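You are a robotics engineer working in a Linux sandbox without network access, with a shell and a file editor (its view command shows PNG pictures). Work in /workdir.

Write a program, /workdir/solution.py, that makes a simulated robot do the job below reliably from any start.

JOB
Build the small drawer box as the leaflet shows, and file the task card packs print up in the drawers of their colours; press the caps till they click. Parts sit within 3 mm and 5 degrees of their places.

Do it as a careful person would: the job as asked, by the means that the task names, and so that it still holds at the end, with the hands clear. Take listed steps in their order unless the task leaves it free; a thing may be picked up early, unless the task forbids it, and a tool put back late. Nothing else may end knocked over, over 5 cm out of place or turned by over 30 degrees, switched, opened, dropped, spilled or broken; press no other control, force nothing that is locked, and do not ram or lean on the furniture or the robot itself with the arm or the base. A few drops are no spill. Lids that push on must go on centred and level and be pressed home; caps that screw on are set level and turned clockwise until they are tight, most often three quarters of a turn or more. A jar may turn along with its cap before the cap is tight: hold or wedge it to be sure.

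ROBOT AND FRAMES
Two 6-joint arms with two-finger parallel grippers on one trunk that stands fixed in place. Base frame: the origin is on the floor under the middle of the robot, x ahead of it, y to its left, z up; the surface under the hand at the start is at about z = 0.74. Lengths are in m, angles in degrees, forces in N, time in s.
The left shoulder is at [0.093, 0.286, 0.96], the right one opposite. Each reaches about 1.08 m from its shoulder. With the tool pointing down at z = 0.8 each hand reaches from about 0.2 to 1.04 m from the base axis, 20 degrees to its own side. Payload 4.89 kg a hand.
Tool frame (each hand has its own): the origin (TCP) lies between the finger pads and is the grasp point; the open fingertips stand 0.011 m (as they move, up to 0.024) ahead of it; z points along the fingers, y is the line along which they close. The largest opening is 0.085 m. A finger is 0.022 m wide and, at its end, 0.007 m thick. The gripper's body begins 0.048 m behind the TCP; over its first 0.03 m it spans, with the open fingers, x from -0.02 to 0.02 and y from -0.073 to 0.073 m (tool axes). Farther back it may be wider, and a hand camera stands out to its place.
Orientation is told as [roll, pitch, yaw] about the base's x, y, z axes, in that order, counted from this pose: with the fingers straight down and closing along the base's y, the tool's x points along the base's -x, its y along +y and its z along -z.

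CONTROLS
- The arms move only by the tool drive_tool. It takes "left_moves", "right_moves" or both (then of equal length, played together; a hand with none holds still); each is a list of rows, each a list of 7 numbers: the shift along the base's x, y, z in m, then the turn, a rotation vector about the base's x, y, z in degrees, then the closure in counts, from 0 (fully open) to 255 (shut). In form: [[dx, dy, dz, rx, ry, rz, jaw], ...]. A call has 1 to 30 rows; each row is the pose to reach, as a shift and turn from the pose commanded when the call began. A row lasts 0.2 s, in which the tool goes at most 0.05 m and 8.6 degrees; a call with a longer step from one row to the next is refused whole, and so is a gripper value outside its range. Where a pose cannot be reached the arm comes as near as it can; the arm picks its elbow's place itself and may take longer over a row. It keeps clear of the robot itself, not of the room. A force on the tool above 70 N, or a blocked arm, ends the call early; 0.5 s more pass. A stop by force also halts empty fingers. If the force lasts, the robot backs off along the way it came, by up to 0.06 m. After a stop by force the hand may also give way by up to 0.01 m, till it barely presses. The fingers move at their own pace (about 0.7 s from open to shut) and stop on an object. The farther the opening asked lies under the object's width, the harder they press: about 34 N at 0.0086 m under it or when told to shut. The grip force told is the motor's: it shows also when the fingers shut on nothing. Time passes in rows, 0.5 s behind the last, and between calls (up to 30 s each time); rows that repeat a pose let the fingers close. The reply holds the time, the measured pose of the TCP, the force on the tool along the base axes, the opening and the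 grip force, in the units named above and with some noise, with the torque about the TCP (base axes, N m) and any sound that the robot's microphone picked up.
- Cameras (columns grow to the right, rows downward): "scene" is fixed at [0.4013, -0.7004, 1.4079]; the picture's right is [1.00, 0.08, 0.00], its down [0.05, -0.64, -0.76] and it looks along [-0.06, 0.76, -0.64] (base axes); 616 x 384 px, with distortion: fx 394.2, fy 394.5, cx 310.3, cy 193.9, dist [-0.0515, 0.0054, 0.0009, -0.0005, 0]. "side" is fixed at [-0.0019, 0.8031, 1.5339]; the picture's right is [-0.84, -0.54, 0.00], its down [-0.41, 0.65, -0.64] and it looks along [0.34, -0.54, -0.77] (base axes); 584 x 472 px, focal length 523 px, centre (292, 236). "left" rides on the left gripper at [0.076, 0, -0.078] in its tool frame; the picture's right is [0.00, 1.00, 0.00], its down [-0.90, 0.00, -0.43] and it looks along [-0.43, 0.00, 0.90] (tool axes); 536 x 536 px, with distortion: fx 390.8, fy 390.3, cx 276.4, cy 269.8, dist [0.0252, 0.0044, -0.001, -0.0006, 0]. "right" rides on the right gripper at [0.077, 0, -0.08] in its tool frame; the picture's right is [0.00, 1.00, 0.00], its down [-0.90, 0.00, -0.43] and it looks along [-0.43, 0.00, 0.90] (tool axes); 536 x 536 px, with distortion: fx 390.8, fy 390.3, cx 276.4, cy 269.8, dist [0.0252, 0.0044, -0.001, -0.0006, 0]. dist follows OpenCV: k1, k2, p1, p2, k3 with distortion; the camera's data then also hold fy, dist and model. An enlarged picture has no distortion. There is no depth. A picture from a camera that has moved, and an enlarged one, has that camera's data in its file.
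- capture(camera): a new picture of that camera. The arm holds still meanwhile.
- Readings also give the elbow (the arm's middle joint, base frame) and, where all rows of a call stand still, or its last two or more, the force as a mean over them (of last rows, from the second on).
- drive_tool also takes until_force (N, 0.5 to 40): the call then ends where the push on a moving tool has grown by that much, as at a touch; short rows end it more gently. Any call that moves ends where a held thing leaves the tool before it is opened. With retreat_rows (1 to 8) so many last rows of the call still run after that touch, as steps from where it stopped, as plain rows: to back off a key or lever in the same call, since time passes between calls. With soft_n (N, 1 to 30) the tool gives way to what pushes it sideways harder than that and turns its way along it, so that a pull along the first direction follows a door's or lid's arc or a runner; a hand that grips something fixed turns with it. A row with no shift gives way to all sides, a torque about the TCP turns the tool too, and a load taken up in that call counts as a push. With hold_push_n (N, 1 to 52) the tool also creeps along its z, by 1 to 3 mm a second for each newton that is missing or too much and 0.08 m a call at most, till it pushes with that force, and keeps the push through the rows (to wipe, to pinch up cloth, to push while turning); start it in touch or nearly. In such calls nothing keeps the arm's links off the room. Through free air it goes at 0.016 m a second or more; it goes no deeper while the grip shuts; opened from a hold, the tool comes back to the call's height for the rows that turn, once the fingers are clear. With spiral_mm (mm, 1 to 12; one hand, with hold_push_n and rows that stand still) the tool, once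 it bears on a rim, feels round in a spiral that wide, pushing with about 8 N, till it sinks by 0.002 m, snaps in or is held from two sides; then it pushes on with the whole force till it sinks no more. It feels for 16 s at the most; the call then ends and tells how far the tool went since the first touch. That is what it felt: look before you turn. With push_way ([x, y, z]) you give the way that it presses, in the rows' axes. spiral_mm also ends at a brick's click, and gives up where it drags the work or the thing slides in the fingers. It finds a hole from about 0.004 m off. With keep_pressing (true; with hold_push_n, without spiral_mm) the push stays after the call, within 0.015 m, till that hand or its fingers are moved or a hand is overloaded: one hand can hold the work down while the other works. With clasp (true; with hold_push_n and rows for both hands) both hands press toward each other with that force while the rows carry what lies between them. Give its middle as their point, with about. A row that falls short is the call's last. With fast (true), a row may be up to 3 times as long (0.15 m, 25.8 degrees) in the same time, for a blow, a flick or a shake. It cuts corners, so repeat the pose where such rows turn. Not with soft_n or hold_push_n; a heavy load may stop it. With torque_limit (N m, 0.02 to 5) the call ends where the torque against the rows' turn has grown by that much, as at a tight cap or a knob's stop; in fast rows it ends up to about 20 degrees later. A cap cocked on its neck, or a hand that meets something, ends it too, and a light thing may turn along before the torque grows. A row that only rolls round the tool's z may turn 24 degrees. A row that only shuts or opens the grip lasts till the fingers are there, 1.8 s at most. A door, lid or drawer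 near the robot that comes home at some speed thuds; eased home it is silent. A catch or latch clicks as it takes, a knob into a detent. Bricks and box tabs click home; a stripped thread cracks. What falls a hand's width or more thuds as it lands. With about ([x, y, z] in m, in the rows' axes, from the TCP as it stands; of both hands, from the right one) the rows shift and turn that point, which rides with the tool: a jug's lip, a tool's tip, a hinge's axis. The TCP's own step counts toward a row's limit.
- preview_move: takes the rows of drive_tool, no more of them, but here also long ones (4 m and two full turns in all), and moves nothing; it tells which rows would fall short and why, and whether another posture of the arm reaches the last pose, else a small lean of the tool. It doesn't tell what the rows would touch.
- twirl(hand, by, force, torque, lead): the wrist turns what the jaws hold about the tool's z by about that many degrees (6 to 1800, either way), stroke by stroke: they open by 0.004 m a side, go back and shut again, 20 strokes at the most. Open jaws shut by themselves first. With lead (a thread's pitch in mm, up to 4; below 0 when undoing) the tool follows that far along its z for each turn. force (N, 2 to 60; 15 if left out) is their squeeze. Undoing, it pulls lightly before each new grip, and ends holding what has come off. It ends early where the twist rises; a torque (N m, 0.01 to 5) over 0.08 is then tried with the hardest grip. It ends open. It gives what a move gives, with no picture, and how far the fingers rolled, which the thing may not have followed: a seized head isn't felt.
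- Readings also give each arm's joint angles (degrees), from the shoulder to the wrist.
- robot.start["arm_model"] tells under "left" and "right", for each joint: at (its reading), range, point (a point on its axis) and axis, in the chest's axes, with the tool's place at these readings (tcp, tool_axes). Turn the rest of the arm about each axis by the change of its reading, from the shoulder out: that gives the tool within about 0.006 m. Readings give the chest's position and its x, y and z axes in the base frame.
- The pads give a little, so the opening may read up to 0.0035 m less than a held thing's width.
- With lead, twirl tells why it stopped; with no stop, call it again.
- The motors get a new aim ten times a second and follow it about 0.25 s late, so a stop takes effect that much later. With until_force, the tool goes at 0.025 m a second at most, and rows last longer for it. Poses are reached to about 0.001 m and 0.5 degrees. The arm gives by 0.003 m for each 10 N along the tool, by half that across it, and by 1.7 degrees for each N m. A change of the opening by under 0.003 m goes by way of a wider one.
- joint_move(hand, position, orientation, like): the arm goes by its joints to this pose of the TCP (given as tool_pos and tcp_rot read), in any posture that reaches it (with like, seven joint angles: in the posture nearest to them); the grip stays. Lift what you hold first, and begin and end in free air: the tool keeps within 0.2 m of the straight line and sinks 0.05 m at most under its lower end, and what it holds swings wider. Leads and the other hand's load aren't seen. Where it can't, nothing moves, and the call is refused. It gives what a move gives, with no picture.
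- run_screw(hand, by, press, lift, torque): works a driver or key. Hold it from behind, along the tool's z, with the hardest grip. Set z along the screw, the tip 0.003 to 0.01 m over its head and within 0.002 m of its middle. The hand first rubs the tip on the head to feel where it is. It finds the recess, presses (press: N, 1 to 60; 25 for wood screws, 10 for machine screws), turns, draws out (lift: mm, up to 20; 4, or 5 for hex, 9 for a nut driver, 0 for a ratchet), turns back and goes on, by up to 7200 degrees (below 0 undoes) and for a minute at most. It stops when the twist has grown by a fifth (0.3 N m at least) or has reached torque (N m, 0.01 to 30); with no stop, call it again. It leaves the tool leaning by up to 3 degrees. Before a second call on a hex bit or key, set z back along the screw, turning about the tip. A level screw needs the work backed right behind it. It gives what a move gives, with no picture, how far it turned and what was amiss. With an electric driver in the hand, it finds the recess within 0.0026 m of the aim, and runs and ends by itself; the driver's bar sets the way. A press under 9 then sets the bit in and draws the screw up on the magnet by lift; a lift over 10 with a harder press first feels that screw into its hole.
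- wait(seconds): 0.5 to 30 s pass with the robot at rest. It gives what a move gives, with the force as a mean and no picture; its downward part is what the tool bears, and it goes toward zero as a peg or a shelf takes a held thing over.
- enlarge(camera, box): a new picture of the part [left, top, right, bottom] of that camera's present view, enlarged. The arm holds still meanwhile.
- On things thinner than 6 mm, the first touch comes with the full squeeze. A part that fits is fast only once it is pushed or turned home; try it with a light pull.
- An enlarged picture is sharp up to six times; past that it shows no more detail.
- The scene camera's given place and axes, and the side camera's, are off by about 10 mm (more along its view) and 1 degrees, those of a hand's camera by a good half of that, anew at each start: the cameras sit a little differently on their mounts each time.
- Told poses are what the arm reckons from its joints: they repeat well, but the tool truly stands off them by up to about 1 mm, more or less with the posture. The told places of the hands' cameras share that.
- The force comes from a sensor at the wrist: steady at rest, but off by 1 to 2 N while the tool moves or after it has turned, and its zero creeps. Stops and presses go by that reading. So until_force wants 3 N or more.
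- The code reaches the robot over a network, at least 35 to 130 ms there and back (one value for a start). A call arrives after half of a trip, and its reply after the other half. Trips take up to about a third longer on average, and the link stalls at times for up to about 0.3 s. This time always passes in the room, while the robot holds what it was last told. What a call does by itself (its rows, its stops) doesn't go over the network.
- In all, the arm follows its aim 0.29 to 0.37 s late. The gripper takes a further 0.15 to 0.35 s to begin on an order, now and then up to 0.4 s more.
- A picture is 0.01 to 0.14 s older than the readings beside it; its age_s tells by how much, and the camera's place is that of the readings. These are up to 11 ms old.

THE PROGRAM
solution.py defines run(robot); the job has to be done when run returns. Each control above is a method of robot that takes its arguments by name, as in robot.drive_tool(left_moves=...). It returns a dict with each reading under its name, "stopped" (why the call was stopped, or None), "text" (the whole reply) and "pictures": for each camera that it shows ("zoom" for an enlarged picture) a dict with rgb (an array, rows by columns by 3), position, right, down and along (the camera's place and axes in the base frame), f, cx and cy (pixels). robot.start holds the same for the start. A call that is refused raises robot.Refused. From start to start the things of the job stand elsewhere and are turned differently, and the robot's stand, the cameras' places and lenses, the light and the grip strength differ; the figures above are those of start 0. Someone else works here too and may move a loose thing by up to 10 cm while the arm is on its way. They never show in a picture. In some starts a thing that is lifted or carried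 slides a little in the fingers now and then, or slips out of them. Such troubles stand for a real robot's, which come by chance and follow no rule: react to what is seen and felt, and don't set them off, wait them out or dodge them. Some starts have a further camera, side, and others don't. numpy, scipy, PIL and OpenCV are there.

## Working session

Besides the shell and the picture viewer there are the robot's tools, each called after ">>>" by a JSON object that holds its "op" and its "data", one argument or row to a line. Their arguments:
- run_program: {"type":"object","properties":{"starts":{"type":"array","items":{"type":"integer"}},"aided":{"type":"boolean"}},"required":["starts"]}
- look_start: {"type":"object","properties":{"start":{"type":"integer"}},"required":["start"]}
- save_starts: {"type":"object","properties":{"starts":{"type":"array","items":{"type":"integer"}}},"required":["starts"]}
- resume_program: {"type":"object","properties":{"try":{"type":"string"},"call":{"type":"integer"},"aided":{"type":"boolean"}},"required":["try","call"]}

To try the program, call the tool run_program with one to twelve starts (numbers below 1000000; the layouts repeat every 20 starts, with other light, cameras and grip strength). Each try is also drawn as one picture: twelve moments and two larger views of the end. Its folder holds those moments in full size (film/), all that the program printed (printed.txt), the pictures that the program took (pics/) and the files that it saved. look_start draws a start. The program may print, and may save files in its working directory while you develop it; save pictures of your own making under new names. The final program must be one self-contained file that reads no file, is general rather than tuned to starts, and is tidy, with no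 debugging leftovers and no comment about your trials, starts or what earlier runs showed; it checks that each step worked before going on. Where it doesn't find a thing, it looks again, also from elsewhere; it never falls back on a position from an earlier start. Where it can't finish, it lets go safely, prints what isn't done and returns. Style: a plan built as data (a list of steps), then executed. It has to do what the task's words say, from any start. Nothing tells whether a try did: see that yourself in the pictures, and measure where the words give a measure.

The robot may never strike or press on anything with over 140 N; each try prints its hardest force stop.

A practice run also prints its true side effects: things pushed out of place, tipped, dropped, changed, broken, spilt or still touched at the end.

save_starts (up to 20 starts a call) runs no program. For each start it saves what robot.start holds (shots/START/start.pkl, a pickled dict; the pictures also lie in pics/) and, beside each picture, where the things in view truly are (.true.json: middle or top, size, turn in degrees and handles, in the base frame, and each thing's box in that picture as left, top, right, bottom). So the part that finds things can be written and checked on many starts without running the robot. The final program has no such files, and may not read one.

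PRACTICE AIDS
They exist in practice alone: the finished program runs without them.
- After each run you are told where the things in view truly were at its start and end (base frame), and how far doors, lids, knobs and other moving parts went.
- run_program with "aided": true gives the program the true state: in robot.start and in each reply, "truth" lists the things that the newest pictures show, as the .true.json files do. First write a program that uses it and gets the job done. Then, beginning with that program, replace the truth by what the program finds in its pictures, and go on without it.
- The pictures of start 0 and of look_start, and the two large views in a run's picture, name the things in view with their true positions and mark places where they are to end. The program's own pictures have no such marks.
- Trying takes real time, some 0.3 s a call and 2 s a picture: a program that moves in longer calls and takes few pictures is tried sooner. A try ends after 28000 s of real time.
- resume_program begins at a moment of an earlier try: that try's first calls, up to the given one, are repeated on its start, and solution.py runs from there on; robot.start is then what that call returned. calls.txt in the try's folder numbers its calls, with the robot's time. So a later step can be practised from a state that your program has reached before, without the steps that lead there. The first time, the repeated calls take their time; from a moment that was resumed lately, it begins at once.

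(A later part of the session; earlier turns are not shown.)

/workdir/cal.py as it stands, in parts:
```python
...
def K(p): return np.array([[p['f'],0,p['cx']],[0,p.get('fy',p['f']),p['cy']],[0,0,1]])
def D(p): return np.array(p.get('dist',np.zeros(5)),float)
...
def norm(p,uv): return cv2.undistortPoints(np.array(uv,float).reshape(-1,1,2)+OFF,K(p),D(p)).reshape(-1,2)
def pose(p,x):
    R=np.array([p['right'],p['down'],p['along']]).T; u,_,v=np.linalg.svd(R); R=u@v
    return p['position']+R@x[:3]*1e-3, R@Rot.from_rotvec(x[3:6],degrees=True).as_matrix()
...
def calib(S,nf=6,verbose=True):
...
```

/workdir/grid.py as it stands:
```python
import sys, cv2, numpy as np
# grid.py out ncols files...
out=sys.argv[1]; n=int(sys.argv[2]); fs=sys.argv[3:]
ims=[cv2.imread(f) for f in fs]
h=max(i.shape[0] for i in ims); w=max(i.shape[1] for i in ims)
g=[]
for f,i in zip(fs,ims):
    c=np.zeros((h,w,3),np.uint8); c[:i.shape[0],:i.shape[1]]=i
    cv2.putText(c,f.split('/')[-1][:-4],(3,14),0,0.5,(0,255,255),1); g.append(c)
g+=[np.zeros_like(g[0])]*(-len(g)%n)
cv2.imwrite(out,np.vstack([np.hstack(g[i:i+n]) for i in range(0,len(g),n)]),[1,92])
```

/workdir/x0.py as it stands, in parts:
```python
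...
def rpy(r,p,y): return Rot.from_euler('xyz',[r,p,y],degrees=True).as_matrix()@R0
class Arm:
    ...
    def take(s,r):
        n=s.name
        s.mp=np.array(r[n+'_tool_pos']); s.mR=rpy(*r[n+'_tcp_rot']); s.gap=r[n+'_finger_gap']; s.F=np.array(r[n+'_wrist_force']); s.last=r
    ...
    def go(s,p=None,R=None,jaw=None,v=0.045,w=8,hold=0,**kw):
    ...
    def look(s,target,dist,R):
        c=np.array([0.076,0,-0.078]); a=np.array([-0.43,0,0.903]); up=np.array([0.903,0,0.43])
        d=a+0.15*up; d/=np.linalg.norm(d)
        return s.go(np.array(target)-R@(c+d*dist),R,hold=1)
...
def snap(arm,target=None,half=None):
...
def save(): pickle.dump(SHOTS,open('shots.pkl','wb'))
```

>>> {"op": "run_program", "data": {
  "starts": [4],
  "aided": true
}}

```text
start 4: the program ran to its end; ended at 42 s after 170 calls; force stops 0; side effects: none; picture: runs/006_start4/film.png
truly, at the start (base frame, m): drawer box frame middle [0.461, 0.18, 0.818], turned -90.0 degrees; side panel middle [0.485, 0.026, 0.81], turned -90.0 degrees; side panel middle [0.485, -0.054, 0.81], turned -90.0 degrees; back panel middle [0.485, -0.012, 0.81], turned -90.0 degrees; green card drawer middle [0.567, 0.484, 0.758], turned -71.0 degrees; green task card pack middle [0.252, -0.161, 0.755], turned 26.0 degrees; green task card pack middle [0.451, -0.221, 0.755], turned 167.0 degrees; yellow card drawer middle [0.32, 0.516, 0.76], turned -69.0 degrees; yellow task card pack middle [0.228, 0.013, 0.755], turned -126.0 degrees; yellow task card pack middle [0.371, -0.256, 0.754], turned 15.0 degrees; pink card drawer middle [0.278, 0.236, 0.757], turned -46.0 degrees; pink task card pack middle [0.259, -0.277, 0.752], turned -122.0 degrees; pink task card pack middle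 [0.37, 0.019, 0.755], turned -88.0 degrees; blue card drawer middle [0.291, 0.38, 0.76], turned -90.0 degrees; blue task card pack middle [0.419, -0.12, 0.755], turned 108.0 degrees; blue task card pack middle [0.272, 0.104, 0.749], turned 137.0 degrees
truly, at the end (base frame, m): drawer box frame middle [0.461, 0.181, 0.818], turned -135.0 degrees; side panel middle [0.485, 0.026, 0.81], turned -90.0 degrees; side panel middle [0.485, -0.054, 0.81], turned -90.0 degrees; back panel middle [0.485, -0.012, 0.81], turned -90.0 degrees; green card drawer middle [0.567, 0.484, 0.758], turned -71.0 degrees; green task card pack middle [0.252, -0.161, 0.755], turned 26.0 degrees; green task card pack middle [0.451, -0.221, 0.755], turned 167.0 degrees; yellow card drawer middle [0.32, 0.516, 0.76], turned -69.0 degrees; yellow task card pack middle [0.228, 0.013, 0.755], turned -126.0 degrees; yellow task card pack middle [0.371, -0.256, 0.754], turned 15.0 degrees; pink card drawer middle [0.278, 0.236, 0.757], turned -46.0 degrees; pink task card pack middle [0.259, -0.277, 0.752], turned -122.0 degrees; pink task card pack middle [0.37, 0.019, 0.755], turned -88.0 degrees; blue card drawer middle [0.291, 0.38, 0.76], turned -90.0 degrees; blue task card pack middle [0.419, -0.12, 0.755], turned 108.0 degrees; blue task card pack middle [0.272, 0.104, 0.749], turned 137.0 degrees
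 0, 0) [0.312, 0.219]
0.32 (0, 0, 90) [0.312, 0.225]
0.32 (0, 0, -90) [0.312, 0.225]
0.32 (0, 0, 160) [0.312, 0.213]
0.32 (0, 15, 0) [0.25, 0.188]
0.52 (0, 0, 0) [0.319, 0.225]
0.52 (0, 0, 90) [0.312, 0.219]
0.52 (0, 0, -90) [0.319, 0.2]
0.52 (0, 0, 160) [0.312, 0.225]
0.52 (0, 15, 0) [0.25, 0.169]
38.4093599319458
post t 20.0 err [-0.4 -0.2  0.2] [0.0, 0.0, 0.0] F [-0.3, 0.6, 0.3] T [-0.09, -0.06, 0.01] gap 0.0348 0.0 []
shut t 21.6 err [-0.4 -0.1  0.3] [0.0, 0.0, -0.1] F [-0.7, 1.3, 1.0] T [-0.09, -0.06, 0.02] gap 0.0104 36.6 []
lift t 24.6 err [-0.5  0.2  0.1] [-0.1, -0.1, -0.1] F [-0.2, 0.2, -4.4] T [0.21, 0.14, -0.01] gap 0.0104 37.2 []
wait t 28.3 err [-0.5  0.2  0.1] [-0.1, -0.1, -0.1] F [-0.1, 0.6, -4.4] T [0.16, 0.15, -0.01] gap 0.0104 36.6 []
[{'name': 'drawer box frame', 'centre': [0.461, 0.181, 0.836], 'size': [0.14, 0.12, 0.156], 'yaw': -90.0, 'tilt': 1, 'foot_top_z': [0.757, 0.916]}]
turn t 29.9 err [-0.2  0.3  0.2] [0.2, 0.0, -14.9] F [-0.6, -0.2, -3.9] T [0.31, 0.01, 0.02] gap 0.0104 36.8 []
turn t 31.5 err [0.  0.6 0.4] [0.2, -0.1, -30.0] F [-1.5, -0.4, -4.1] T [0.39, -0.22, 0.05] gap 0.0104 36.6 []
turn t 33.1 err [-0.2 -0.  -0.4] [0.3, -0.1, -44.9] F [-2.2, -0.7, -3.4] T [0.46, -0.38, 0.09] gap 0.0104 36.3 []
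down t 35.6 err [-0.   1.   1.8] [-0.2, -0.3, -44.8] F [-1.5, 2.9, 2.3] T [0.22, -0.3, 0.08] gap 0.0104 36.5 []
[{'name': 'drawer box frame', 'centre': [0.461, 0.181, 0.818], 'size': [0.14, 0.12, 0.156], 'yaw': -135.0, 'tilt': 0, 'foot_top_z': [0.74, 0.896]}]
 body; short by 0.017 m and 0.0 degrees)
right_tool_pos: [0.3997, -0.3498, 1.0496]
right_tcp_rot: [-0.1, 0.0, 0.0]
right_wrist_force: [0.0, 0.1, 0.0]
right_ft_torque: [-0.01, -0.01, 0.0]
right_finger_gap: 0.0853
right_grasp_force: 0.0
right_joint angles: [-11.0, -23.2, 0.0, 121.9, 98.7, 90.1, -10.9]
right_elbow: [-0.1031, -0.3811, 1.351]
left joints allow a turn about the tool's z of: [0.0, 0.0]
chest position: [0.0, 0.0001, 0.9599]
chest axes: [[1.0, 0.0, 0.0], [0.0, 1.0, 0.0], [0.0, 0.0, 1.0]] None ['stopped', 'text', 't', 'left_tool_pos', 'left_tcp_rot', 'left_wrist_force', 'left_ft_torque', 'left_finger_gap', 'left_grasp_force', 'left_joint angles', 'left_elbow', 'left hand out of reach, approached as far as the arm can', 'right_tool_pos', 'right_tcp_rot', 'right_wrist_force', 'right_ft_torque', 'right_finger_gap', 'right_grasp_force', 'right_joint angles', 'right_elbow', "left joints allow a turn about the tool's z of", 'chest position', 'chest axes', 'truth', 'pictures']
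```

```bash
cd /workdir; head -18 runs/006_start4/printed.txt | cut -c1-700
```

```text
{'stopped': None, 'text': "left hand would fall short: row 2 (row 2: the arm would meet the robot's body; short by 0.16 m and 0.0 degrees; another posture of the arm reaches the last pose)", 'left hand would fall short': "row 2 (row 2: the arm would meet the robot's body; short by 0.16 m and 0.0 degrees; another posture of the arm reaches the last pose)", 'truth': [{'name': 'drawer box frame', 'centre': [0.461, 0.18, 0.818], 'size': [0.14, 0.12, 0.156], 'yaw': -90.0, 'tilt': 0, 'foot_top_z': [0.74, 0.896]}, {'name': 'side panel', 'centre': [0.485, 0.026, 0.81], 'size': [0.012, 0.086, 0.129], 'yaw': -90.0, 'tilt': 0, 'foot_top_z': [0.746, 0.875]}, {'name': 'side panel', 'centre': [0.485, -0.0
{'stopped': None, 'text': 'every row is in reach', 'every row is in reach': '', 'truth': [{'name': 'drawer box frame', 'centre': [0.461, 0.18, 0.818], 'size': [0.14, 0.12, 0.156], 'yaw': -90.0, 'tilt': 0, 'foot_top_z': [0.74, 0.896]}, {'name': 'side panel', 'centre': [0.485, 0.026, 0.81], 'size': [0.012, 0.086, 0.129], 'yaw': -90.0, 'tilt': 0, 'foot_top_z': [0.746, 0.875]}, {'name': 'side panel', 'centre': [0.485, -0.054, 0.81], 'size': [0.012, 0.086, 0.129], 'yaw': -90.0, 'tilt': 0, 'foot_top_z': [0.746, 0.875]}, {'name': 'back panel', 'centre': [0.485, -0.012, 0.81], 'size': [0.004, 0.116, 0.129], 'yaw': -90.0, 'tilt': 2, 'foot_top_z': [0.746, 0.875]}, {'name': 'green card drawer', 'centre
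0.42 (0, 0, 0) [0.331, 0.244]
0.42 (0, 0, 90) [0.331, 0.244]
0.42 (0, 0, -90) [0.331, 0.244]
0.42 (0, 0, 160) [0.331, 0.256]
0.42 (0, 15, 0) [0.269, 0.219]
0.32 (0, 0, 0) [0.312, 0.219]
0.32 (0, 0, 90) [0.312, 0.225]
0.32 (0, 0, -90) [0.312, 0.225]
0.32 (0, 0, 160) [0.312, 0.213]
0.32 (0, 15, 0) [0.25, 0.188]
0.52 (0, 0, 0) [0.319, 0.225]
0.52 (0, 0, 90) [0.312, 0.219]
0.52 (0, 0, -90) [0.319, 0.2]
0.52 (0, 0, 160) [0.312, 0.225]
0.52 (0, 15, 0) [0.25, 0.169]
38.4093599319458
```

```bash
cd /workdir; cat x0.py > solution.py; cat >> solution.py <<'E'
def show(a,tag):
    r=a.last; n=a.name
    print(tag,'err',np.round((a.mp-a.p)*1e3,1),'F',r[n+'_wrist_force'],'T',r[n+'_ft_torque'],'gap',a.gap,[k for k in r if 'sound' in k or 'reach' in k])
def run(robot):
    L=Arm(robot,'left'); R=Arm(robot,'right')
    def tr(k): return [(t['centre'],t['yaw'],t['tilt']) for t in robot.capture(camera='scene')['truth'] if k in t['name']]
    fr=[t for t in robot.start['truth'] if 'frame' in t['name']][0]['centre']
    for A,B,s in ((L,R,1),(R,L,-1)):
        B.go([0.36,-0.55*s,1.08],rpy(0,0,0))
        C=np.array([fr[0]-0.12,fr[1]-0.08,0.78])
        for yaw,lean,d in [(0,25,.5),(0,0,.33),(50,40,.36),(100,5,.33),(100,45,.33),(45,10,.4),(0,45,.33),(-45,20,.33),(-90,0,.36),(-90,45,.33),(-135,25,.42),(-170,10,.33),(-170,45,.35)]:
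            A.look(C,d,rpy(0,lean,yaw*s)); A.take(robot.wait(seconds=0.5)); snap(A)
        A.go(R=rpy(0,0,0))
    save()
    if abs(fr[0]-0.461)>0.001: return
    # a pack into the blue drawer, then the drawer by its knob
    R.go([0.36,-0.4,1.05])
    L.go([0.3,0.38,0.95],rpy(0,20,0),jaw=190); L.go([0.308,0.38,0.777],hold=2); L.go(jaw=255); show(L,'divider')
    L.go([0.308,0.38,0.82],hold=3); show(L,'lift'); L.go([0.438,0.40,0.82]); L.go([0.438,0.40,0.7775],hold=2,v=0.01); L.go(jaw=190); L.go([0.438,0.40,0.97])
    print(tr('blue card drawer'))
    for (x,y,z,yaw),dy in (((0.272,0.104,0.758,47),0.0256),((0.37,0.019,0.764,2),-0.0256)):
        L.go([x,y,0.97],rpy(0,0,yaw),jaw=80); L.go([x,y,z-0.006+0.021],hold=3); show(L,'at'); L.go(jaw=255); show(L,'pack'); snap(L)
        L.go([x,y,0.97],hold=3); show(L,'lift'); L.go([0.43,0.40+dy,0.97],rpy(0,0,0)); L.go([0.43,0.40+dy,0.775+0.021],hold=2); print(tr('blue task' if dy>0 else 'pink task'))
        L.go(jaw=110); L.go([0.43,0.40+dy,0.97]); print(tr('blue task' if dy>0 else 'pink task'))
    L.go([0.365,0.40,0.95],rpy(0,-20,170),jaw=150); L.go([0.365,0.40,0.95],rpy(0,-20,180))
    L.go([0.3655,0.40,0.7742],hold=3); show(L,'knob'); L.go(jaw=255); show(L,'shut'); snap(L)
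    L.go(L.p+[0,0,0.05],v=0.01,hold=3); show(L,'lift'); snap(L); print(tr('blue'))
    L.take(robot.wait(seconds=10)); show(L,'wait'); snap(L); print(tr('blue'))
    save()
E
```

```text
(no output)
```

>>> {"op": "run_program", "data": {
  "starts": [4,9,13],
  "aided": true
}}

```text
start 4: the program ran to its end; ended at 184 s after 125 calls; force stops 0; side effects: file it is still touched; picture: runs/007_start4/film.png
truly, at the start (base frame, m): drawer box frame middle [0.461, 0.18, 0.818], turned -90.0 degrees; side panel middle [0.485, 0.026, 0.81], turned -90.0 degrees; side panel middle [0.485, -0.054, 0.81], turned -90.0 degrees; back panel middle [0.485, -0.012, 0.81], turned -90.0 degrees; green card drawer middle [0.567, 0.484, 0.758], turned -71.0 degrees; green task card pack middle [0.252, -0.161, 0.755], turned 26.0 degrees; green task card pack middle [0.451, -0.221, 0.755], turned 167.0 degrees; yellow card drawer middle [0.32, 0.516, 0.76], turned -69.0 degrees; yellow task card pack middle [0.228, 0.013, 0.755], turned -126.0 degrees; yellow task card pack middle [0.371, -0.256, 0.754], turned 15.0 degrees; pink card drawer middle [0.278, 0.236, 0.757], turned -46.0 degrees; pink task card pack middle [0.259, -0.277, 0.752], turned -122.0 degrees; pink task card pack middle [0.37, 0.019, 0.755], turned -88.0 degrees; blue card drawer middle [0.291, 0.38, 0.76], turned -90.0 degrees; blue task card pack middle [0.419, -0.12, 0.755], turned 108.0 degrees; blue task card pack middle [0.272, 0.104, 0.749], turned 137.0 degrees
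truly, at the end (base frame, m): drawer box frame middle [0.461, 0.18, 0.818], turned -90.0 degrees; side panel middle [0.485, 0.026, 0.81], turned -90.0 degrees; side panel middle [0.485, -0.054, 0.81], turned -90.0 degrees; back panel middle [0.485, -0.012, 0.81], turned -90.0 degrees; green card drawer middle [0.567, 0.484, 0.758], turned -71.0 degrees; green task card pack middle [0.252, -0.161, 0.755], turned 26.0 degrees; green task card pack middle [0.451, -0.221, 0.755], turned 167.0 degrees; yellow card drawer middle [0.32, 0.516, 0.76], turned -69.0 degrees; yellow task card pack middle [0.228, 0.013, 0.755], turned -126.0 degrees; yellow task card pack middle [0.371, -0.256, 0.754], turned 15.0 degrees; pink card drawer middle [0.278, 0.236, 0.757], turned -46.0 degrees; pink task card pack middle [0.259, -0.277, 0.752], turned -122.0 degrees; pink task card pack middle [0.372, 0.02, 0.755], turned -91.0 degrees; blue card drawer middle [0.422, 0.399, 0.808], turned -92.0 degrees; blue task card pack middle [0.419, -0.12, 0.755], turned 108.0 degrees; blue task card pack middle [0.431, 0.423, 0.807], turned 87.0 degrees
divider err [-0.6 -0.4 -0.2] F [-0.1, -0.9, 0.7] T [0.1, -0.03, 0.01] gap 0.0027 []
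lift err [-0.2 -0.1  0. ] F [0.4, 0.3, -0.2] T [-0.04, 0.05, 0.04] gap 0.0027 []
[([0.422, 0.4, 0.76], -90.0, 0)]
at err [-0.7 -0.4  0.2] F [0.6, 0.3, -0.3] T [-0.12, 0.11, -0.07] gap 0.0588 []
pack err [-0.4 -0.3  0.3] F [0.7, 0.6, -0.2] T [-0.15, 0.11, -0.07] gap 0.04 []
lift err [-0.7 -0.4 -0.1] F [0.2, 0.9, -1.3] T [-0.18, 0.05, -0.08] gap 0.04 []
[([0.419, -0.12, 0.755], 108.0, 0), ([0.43, 0.426, 0.772], 90.0, 0)]
[([0.419, -0.12, 0.755], 108.0, 0), ([0.43, 0.426, 0.759], 89.0, 0)]
at err [-0.6 -0.4 -0.2] F [-0.1, -0.1, 0.2] T [0.03, -0.01, 0.01] gap 0.0588 []
pack err [-0.6 -0.4  0. ] F [-0.1, -0.3, -0.1] T [0.06, -0.01, 0.01] gap 0.04 []
STOP stopped in row 7 (left hand): the held thing left the tool; the commanded pose is now the measured one
lift err [0. 0. 0.] F [-0.4, 0.5, 0.5] T [-0.07, -0.05, 0.0] gap 0.0 []
[([0.259, -0.277, 0.752], -122.0, 6), ([0.372, 0.02, 0.755], -91.0, 0)]
[([0.259, -0.277, 0.752], -122.0, 6), ([0.372, 0.02, 0.755], -91.0, 0)]
knob err [-0.3  0.2 -0.5] F [0.3, 1.8, -0.8] T [-0.43, 0.14, -0.13] gap 0.0348 []
shut err [-0.4  0.3 -0.4] F [0.7, 2.3, -1.0] T [-0.44, 0.21, -0.11] gap 0.0132 []
lift err [-0.3  0.2 -0.9] F [1.2, 2.4, -2.6] T [-0.52, 0.36, -0.11] gap 0.0132 []
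[([0.422, 0.398, 0.809], -92.0, 0), ([0.419, -0.12, 0.755], 108.0, 0), ([0.431, 0.422, 0.808], 87.0, 0)]
wait err [-0.3  0.2 -1. ] F [1.1, 1.9, -2.4] T [-0.45, 0.32, -0.14] gap 0.0132 []
[([0.422, 0.399, 0.808], -92.0, 1), ([0.419, -0.12, 0.755], 108.0, 0), ([0.431, 0.423, 0.807], 87.0, 1)]

start 9: the program ran to its end; ended at 106 s after 82 calls; force stops 0; side effects: none; picture: runs/007_start9/film.png
truly, at the start (base frame, m): drawer box frame middle [0.575, 0.025, 0.818], turned 3.0 degrees; side panel middle [0.585, -0.124, 0.81], turned -90.0 degrees; side panel middle [0.585, -0.204, 0.81], turned -90.0 degrees; back panel middle [0.585, -0.162, 0.81], turned -90.0 degrees; green card drawer middle [0.573, 0.176, 0.76], turned 154.0 degrees; green task card pack middle [0.388, -0.058, 0.752], turned 11.0 degrees; green task card pack middle [0.47, -0.22, 0.755], turned -132.0 degrees; yellow card drawer middle [0.391, 0.38, 0.76], turned -90.0 degrees; yellow task card pack middle [0.322, -0.142, 0.755], turned -74.0 degrees; yellow task card pack middle [0.434, -0.426, 0.752], turned 115.0 degrees; pink card drawer middle [0.516, 0.38, 0.76], turned -90.0 degrees; pink task card pack middle [0.348, -0.314, 0.755], turned -116.0 degrees; pink task card pack middle [0.47, -0.131, 0.755], turned -88.0 degrees; blue card drawer middle [0.359, 0.176, 0.76], turned -172.0 degrees; blue task card pack middle [0.45, -0.333, 0.755], turned 85.0 degrees; blue task card pack middle [0.753, -0.232, 0.749], turned -150.0 degrees
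truly, at the end (base frame, m): drawer box frame middle [0.575, 0.025, 0.818], turned 3.0 degrees; side panel middle [0.585, -0.124, 0.81], turned -90.0 degrees; side panel middle [0.585, -0.204, 0.81], turned -90.0 degrees; back panel middle [0.585, -0.162, 0.81], turned -90.0 degrees; green card drawer middle [0.573, 0.176, 0.76], turned 154.0 degrees; green task card pack middle [0.388, -0.058, 0.752], turned 11.0 degrees; green task card pack middle [0.47, -0.22, 0.755], turned -132.0 degrees; yellow card drawer middle [0.391, 0.38, 0.76], turned -90.0 degrees; yellow task card pack middle [0.322, -0.142, 0.755], turned -74.0 degrees; yellow task card pack middle [0.434, -0.426, 0.752], turned 115.0 degrees; pink card drawer middle [0.516, 0.38, 0.76], turned -90.0 degrees; pink task card pack middle [0.348, -0.314, 0.755], turned -116.0 degrees; pink task card pack middle [0.47, -0.131, 0.755], turned -88.0 degrees; blue card drawer middle [0.359, 0.176, 0.76], turned -172.0 degrees; blue task card pack middle [0.45, -0.333, 0.755], turned 85.0 degrees; blue task card pack middle [0.753, -0.232, 0.749], turned -150.0 degrees

start 13: the program ran to its end; ended at 104 s after 82 calls; force stops 0; side effects: none; picture: runs/007_start13/film.png
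truly, at the start (base frame, m): drawer box frame middle [0.528, 0.155, 0.818], turned -96.0 degrees; side panel middle [0.535, -0.024, 0.81], turned -90.0 degrees; side panel middle [0.535, -0.104, 0.81], turned -90.0 degrees; back panel middle [0.535, -0.062, 0.81], turned -90.0 degrees; green card drawer middle [0.483, 0.328, 0.76], turned -89.0 degrees; green task card pack middle [0.423, 0.027, 0.752], turned 93.0 degrees; green task card pack middle [0.281, -0.314, 0.753], turned 98.0 degrees; yellow card drawer middle [0.307, 0.552, 0.76], turned -34.0 degrees; yellow task card pack middle [0.332, 0.022, 0.753], turned -75.0 degrees; yellow task card pack middle [0.303, -0.097, 0.755], turned 132.0 degrees; pink card drawer middle [0.625, 0.415, 0.758], turned -87.0 degrees; pink task card pack middle [0.309, -0.228, 0.755], turned 90.0 degrees; pink task card pack middle [0.396, 0.126, 0.749], turned 27.0 degrees; blue card drawer middle [0.341, 0.347, 0.76], turned -17.0 degrees; blue task card pack middle [0.485, -0.381, 0.749], turned -106.0 degrees; blue task card pack middle [0.42, -0.183, 0.755], turned -88.0 degrees
truly, at the end (base frame, m): drawer box frame middle [0.502, 0.139, 0.818], turned -96.0 degrees; side panel middle [0.535, -0.024, 0.81], turned -90.0 degrees; side panel middle [0.535, -0.104, 0.81], turned -90.0 degrees; back panel middle [0.535, -0.062, 0.81], turned -90.0 degrees; green card drawer middle [0.483, 0.328, 0.76], turned -89.0 degrees; green task card pack middle [0.423, 0.027, 0.752], turned 93.0 degrees; green task card pack middle [0.281, -0.314, 0.753], turned 98.0 degrees; yellow card drawer middle [0.307, 0.552, 0.76], turned -34.0 degrees; yellow task card pack middle [0.332, 0.022, 0.753], turned -75.0 degrees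; yellow task card pack middle [0.303, -0.097, 0.755], turned 132.0 degrees; pink card drawer middle [0.625, 0.415, 0.758], turned -87.0 degrees; pink task card pack middle [0.309, -0.228, 0.755], turned 90.0 degrees; pink task card pack middle [0.396, 0.126, 0.749], turned 27.0 degrees; blue card drawer middle [0.341, 0.347, 0.76], turned -17.0 degrees; blue task card pack middle [0.485, -0.381, 0.749], turned -106.0 degrees; blue task card pack middle [0.42, -0.183, 0.755], turned -88.0 degrees
```

```bash
cd /workdir; F=(runs/007_start4/pics/*left.png); python grid.py v/a.jpg 3 ${F[@]: -5:1} ${F[@]: -3:1} ${F[@]: -1:1}
cat > cal2.py <<'E'
from cal import *
import cal
for d in ('4','9','13'):
    A=pickle.load(open(f'runs/007_start{d}/shots.pkl','rb'))[:26]
    for arm in ('left','right'):
        S=[p for p in A if p['arm']==arm]
        M=np.vstack([np.c_[p['tR'],np.eye(3)] for p in S]); b=np.concatenate([p['position']-p['tp'] for p in S])
        x=np.linalg.lstsq(M,b,rcond=None)[0]
        Rc=[pose(p,np.zeros(6))[1] for p in S]; M0=S[0]['tR'].T@Rc[0]
        f=lambda y: np.concatenate([Rot.from_matrix(Rot.from_rotvec(y[:3],True).as_matrix()@p['tR']@M0@Rot.from_rotvec(y[3:],True).as_matrix()@R.T).as_rotvec(True) for p,R in zip(S,Rc)])
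        o=least_squares(f,np.zeros(6))
        print(d,arm,x*1e3,round((M@x-b).std()*1e3,3),'baserot',o.x[:3],round(o.fun.std(),3))
        calib(S,7)
A=pickle.load(open('runs/004_start4/shots.pkl','rb'))
for i,j in ((6,7),(6,9),(16,17),(18,19),(22,23),(28,29)):
    a,z=A[i],A[j]
    u,v=np.meshgrid(np.arange(536),np.arange(536)); n=np.c_[(u.ravel()+0.5-z['cx'])/z['f'],(v.ravel()+0.5-z['cy'])/z['f'],np.ones(u.size)]
    m=cv2.projectPoints(n,np.zeros(3),np.zeros(3),K(a),D(a))[0].reshape(536,536,2).astype('f')-0.5
    w=cv2.remap(cv2.cvtColor(a['rgb'],7).astype('f'),m,None,cv2.INTER_CUBIC); g=cv2.GaussianBlur(cv2.cvtColor(z['rgb'],7).astype('f'),(0,0),0.6*z['f']/390)
    W=cv2.findTransformECC(w,g,np.eye(2,3,dtype='f'),cv2.MOTION_TRANSLATION)[1]; print(z['f']/390.8,W[:,2])
E
python cal2.py
```

```text
4 left [ 76.834    0.0114 -79.7067   0.1153  -1.0817  -0.3549] 0.123 baserot [-0.0685 -0.0204 -0.0097] 0.028
2061 med 0.18971169588430353 x [-0.2562  2.2509 -2.6074  0.4632  0.3403  0.5884  0.2556] sd [0.1125 0.1914 0.5907 0.0223 0.0162 0.0647 0.2381]
4 right [ 76.8984   0.037  -80.1272   0.0045  -0.5333  -1.0804] 0.127 baserot [-0.0741 -0.0352 -0.0657] 0.028
2091 med 0.16589661366865877 x [ 6.2372  1.995  -7.4852 -0.3706  0.3584  0.5391  0.2705] sd [0.1089 0.139  0.4821 0.0212 0.0168 0.0555 0.1759]
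9 left [ 76.9196  -0.0613 -79.9778   0.7728  -0.4772  -0.594 ] 0.128 baserot [0.0143 0.0458 0.035 ] 0.029
2326 med 0.15644160643659577 x [-3.9712 -0.6502  1.8596  0.0048  0.9395 -0.1415  0.2986] sd [0.0794 0.138  0.4492 0.0181 0.0124 0.0498 0.16  ]
9 right [ 76.9628  -0.0107 -79.8246   0.4233  -0.2353  -0.657 ] 0.106 baserot [0.0121 0.0392 0.0542] 0.026
2461 med 0.15986811615913693 x [-2.0375  1.0336  1.3595 -0.0414  0.0762 -0.2513  0.4506] sd [0.0731 0.1401 0.4677 0.0169 0.0108 0.0448 0.1752]
13 left [ 76.9      0.0342 -79.7414   1.0212   0.3125  -0.411 ] 0.169 baserot [ 0.037   0.0854 -0.0332] 0.033
2354 med 0.2853064273373791 x [ 7.0304 -0.6688 -5.6365  0.2323  0.4652 -0.8682  0.733 ] sd [0.1717 0.2851 0.9745 0.031  0.0228 0.0838 0.3344]
13 right [ 76.9332   0.0272 -79.8676   0.4637   0.2099  -0.7795] 0.138 baserot [ 0.0295  0.0749 -0.0126] 0.029
2252 med 0.15655752371281367 x [ 0.3834  3.0011  6.0988 -0.3666  0.1063 -0.2752  0.0541] sd [0.0736 0.1449 0.45   0.017  0.012  0.0454 0.1508]
5.984902763561925 [-0.4141 -0.0897]
5.952405322415557 [-0.4128  0.1693]
2.4414022517911977 [-0.922  -0.5958]
2.4414022517911977 [-0.1555 -0.4706]
2.0683213920163763 [-0.7662 -0.1259]
2.0683213920163763 [-0.312  -0.1707]
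```

View /workdir/v/a.jpg

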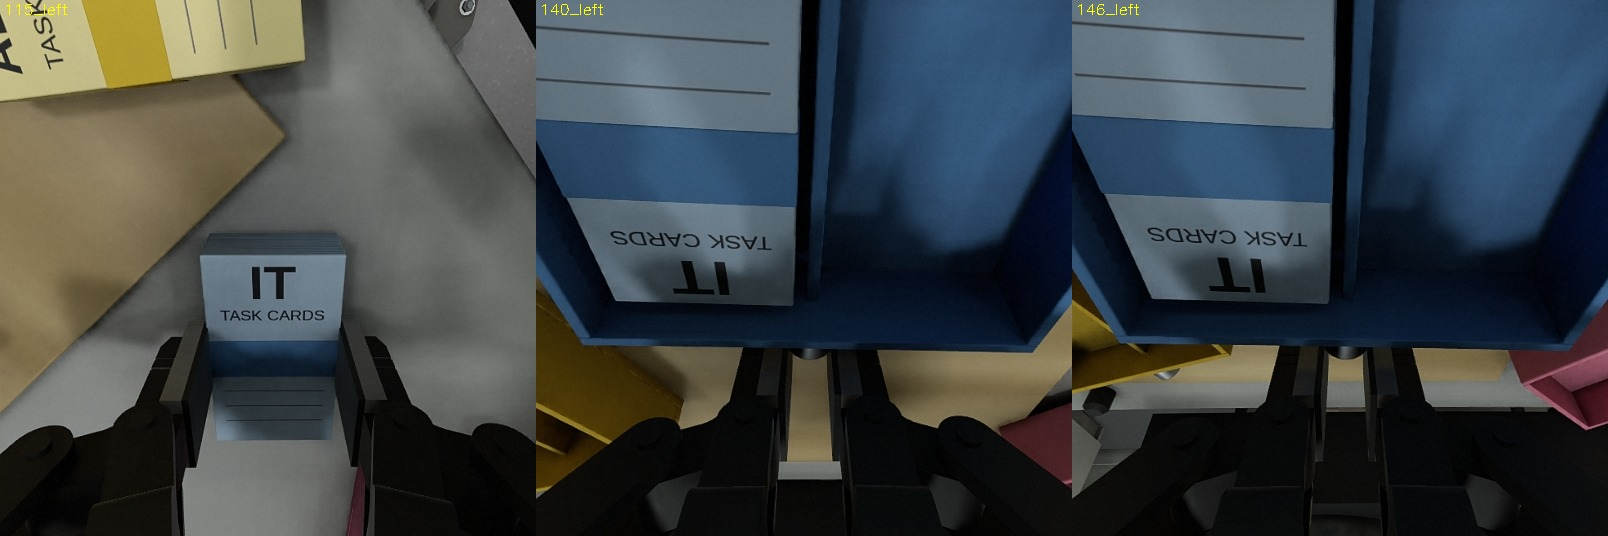

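```bash
cd /workdir; mkdir -p src; cat > src/a_core.py <<'E'
"""Builds the card drawer box and files the task card packs in it.

Lengths are in mm and angles in degrees; poses are 4 x 4 matrices in the base frame.
"""
import itertools
from dataclasses import dataclass, field

import cv2
import numpy as np
from scipy.optimize import least_squares
from scipy.spatial.transform import Rotation

# ---------------------------------------------------------------- poses


def shift(x=0.0, y=0.0, z=0.0):
    pose = np.eye(4)
    pose[:3, 3] = x, y, z
    return pose


def turn(x=0.0, y=0.0, z=0.0):
    pose = np.eye(4)
    pose[:3, :3] = cv2.Rodrigues(np.radians([x, y, z]))[0]
    return pose


def inverse(pose):
    return np.linalg.inv(pose)


def apply(pose, points):
    return np.asarray(points, float) @ pose[:3, :3].T + pose[:3, 3]


def unit(vectors):
    return vectors / np.maximum(np.linalg.norm(vectors, axis=-1, keepdims=True), 1e-9)


def wrap(angle, period=360.0):
    return (angle + period / 2) % period - period / 2


def rotation_of(pose):
    return Rotation.from_matrix(pose[:3, :3]).as_rotvec(degrees=True)


def yaw_of(pose):
    return np.degrees(np.arctan2(pose[1, 0] - pose[0, 1], pose[0, 0] + pose[1, 1]))


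def tilt_of(pose):
    return np.degrees(np.arccos(np.clip(pose[2, 2], -1, 1)))


def level(x, y, z, yaw=0.0):
    return shift(x, y, z) @ turn(z=yaw)


def distance(a, b):
    return np.linalg.norm(a[:3, 3] - b[:3, 3])


def angle(a, b):
    return np.linalg.norm(rotation_of(a @ inverse(b)))


def between(a, b, step, swing):
    """Poses on the straight way from a to b, at most step and swing apart."""
    move, spin = b[:3, 3] - a[:3, 3], rotation_of(inverse(a) @ b)
    count = int(max(np.linalg.norm(move) / step, np.linalg.norm(spin) / swing)) + 1
    return [shift(*move * k / count) @ a @ turn(*spin * k / count) for k in range(1, count + 1)]


# ---------------------------------------------------------------- hands

DOWN = turn(y=180)
FULL_GAP = 85.3
CAMERA_LEAN = 25.5
CAMERA_MOUNT = shift(77, 0, -80) @ turn(y=-CAMERA_LEAN) @ turn(z=90)


class Setback(Exception):
    """A step did not work out; it may be tried again."""


def tool_pose(x, y, z, yaw=0.0, lean=0.0):
    """The tool pointing down; a positive lean takes the wrist away from the camera's side."""
    return shift(x, y, z) @ turn(z=yaw) @ turn(y=lean) @ DOWN


def fingertip(gap):
    """How far the fingertips stand ahead of the tool's origin at this opening."""
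    return np.sqrt(57.5 ** 2 - (gap / 2 - 5.7) ** 2) - 33.1


class Hand:
    """One arm with its gripper and camera."""

    def __init__(self, robot, name):
        self.robot, self.name = robot, name
        self.side = 1 if name == "left" else -1
        self.base = np.array([60.0, 420.0 * self.side])
        self.mount, self.zoom = CAMERA_MOUNT, 1.0
        self.white = np.ones(3)
        self.jaw = 0
        self.read(robot.start)

    def read(self, reply):
        self.pose = shift(*np.multiply(reply[self.name + "_tool_pos"], 1000))
        spin = Rotation.from_euler("xyz", reply[self.name + "_tcp_rot"], degrees=True)
        self.pose[:3, :3] = spin.as_matrix() @ DOWN[:3, :3]
        self.gap = reply[self.name + "_finger_gap"] * 1000
        self.force = np.array(reply[self.name + "_wrist_force"])
        self.stopped, self.text = reply["stopped"], reply["text"]

    def rows(self, poses):
        rows = [[*(pose[:3, 3] - self.pose[:3, 3]) / 1000, *rotation_of(pose @ inverse(self.pose)), self.jaw]
                for pose in poses]
        return {self.name + "_moves": np.round(rows, 6).tolist()}

    def drive(self, poses, **options):
        """Plays one row for each pose, till they are done or the robot stops."""
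        poses = list(poses)
        while poses:
            count = next((k for k, pose in enumerate(poses[:30]) if angle(pose, self.pose) > 170), 30)
            lead_in = between(self.pose, poses[0], 49.5, 8.5)[:-1]
            if lead_in:
                poses = lead_in + poses
                continue
            self.read(self.robot.drive_tool(**self.rows(poses[:count]), **options))
            poses = poses[count:]
            if f"{self.name} hand out of reach" in self.text:
                raise Setback(f"the {self.name} hand fell short")
            if self.stopped:
                return

    def move(self, pose, step=45.0, rest=2, **options):
        self.drive(between(self.pose, pose, step, 8) + [pose] * rest, **options)

    def set_gap(self, gap):
        """Sets the opening that the next rows ask for."""
        self.jaw = round(float(np.interp(gap, [0, 18.4, 42.3, 65.2, FULL_GAP], [255, 200, 130, 60, 0])))

    def grip(self, gap):
        self.set_gap(gap)
        self.drive([self.pose])

    def heading(self, pose):
        """The tool's yaw at which the wrist joint is in the middle of its range."""
        x, y = apply(pose, [0, 0, -240])[:2] - self.base
        return np.degrees(np.arctan2(y, x) + self.side * np.arcsin(min(1.0, 133 / np.hypot(x, y))))

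    def wrist(self, pose):
        return wrap(yaw_of(pose @ DOWN) - self.heading(pose))

    def swing(self, a, b):
        """Poses from a to b that turn the way the wrist allows and keep off the arm's own base."""
        yaws = [self.heading(pose) + self.wrist(pose) for pose in (a, b)]
        leans = [rotation_of(turn(z=-yaw) @ pose @ DOWN) for yaw, pose in zip(yaws, (a, b))]
        nearest = min(280, *(np.linalg.norm(pose[:2, 3] - self.base) for pose in (a, b)))
        count = int(max(distance(a, b) / 42, (abs(yaws[1] - yaws[0]) + np.linalg.norm(leans[1] - leans[0])) / 8.3)) + 1
        poses = []
        for share in np.arange(1, count + 1) / count:
            point = a[:3, 3] + share * (b[:3, 3] - a[:3, 3])
            out = point[:2] - self.base
            point[:2] = self.base + out * max(1, nearest / np.linalg.norm(out))
            yaw, lean = yaws[0] + share * (yaws[1] - yaws[0]), leans[0] + share * (leans[1] - leans[0])
            pose = level(*point, yaw) @ turn(*lean) @ DOWN
            poses += between(poses[-1] if poses else a, pose, 49, 8.4)
        return poses

    def previews(self, poses):
        return "fall short" not in self.robot.preview_move(**self.rows(poses))["text"]
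E
cat > dev.py <<'E'
import pickle, numpy as np
LOG=[]
def dump(name='views.pkl'): pickle.dump(LOG,open(name,'wb'))
E
cat src/a_core.py > solution.py; cat >> solution.py <<'E'

import pickle
SURVEY = [(340, 530, 1200, 0, 25), (640, 540, 1220, 0, 25), (520, 420, 1180, -60, 10), (660, 220, 1240, 0, 30), (400, 200, 1200, 0, 25), (380, 60, 1180, 15, 0)]
def run(robot):
    hands=[Hand(robot,'left'),Hand(robot,'right')]
    out=[]
    def park(h):
        h.read(robot.wait(seconds=0.5)); p=tool_pose(330,620*h.side,1080); h.drive(h.swing(h.pose,p))
    park(hands[1])
    for h in hands:
        for x,y,z,yaw,lean in SURVEY:
            p=tool_pose(x,y*h.side+40,z,yaw*h.side,lean)@shift(-77,0,80)
            h.drive(h.swing(h.pose,p)+[p]*3)
            r=robot.capture(camera=h.name)
            out.append(dict(hand=h.name,pose=h.pose,gap=h.gap,picture=r['pictures'][h.name],truth=r.get('truth')))
        park(h)
    out[-1]['final']=robot.capture(camera='scene').get('truth')
    pickle.dump(out,open('views.pkl','wb'))
E
```

```text
(no output)
```

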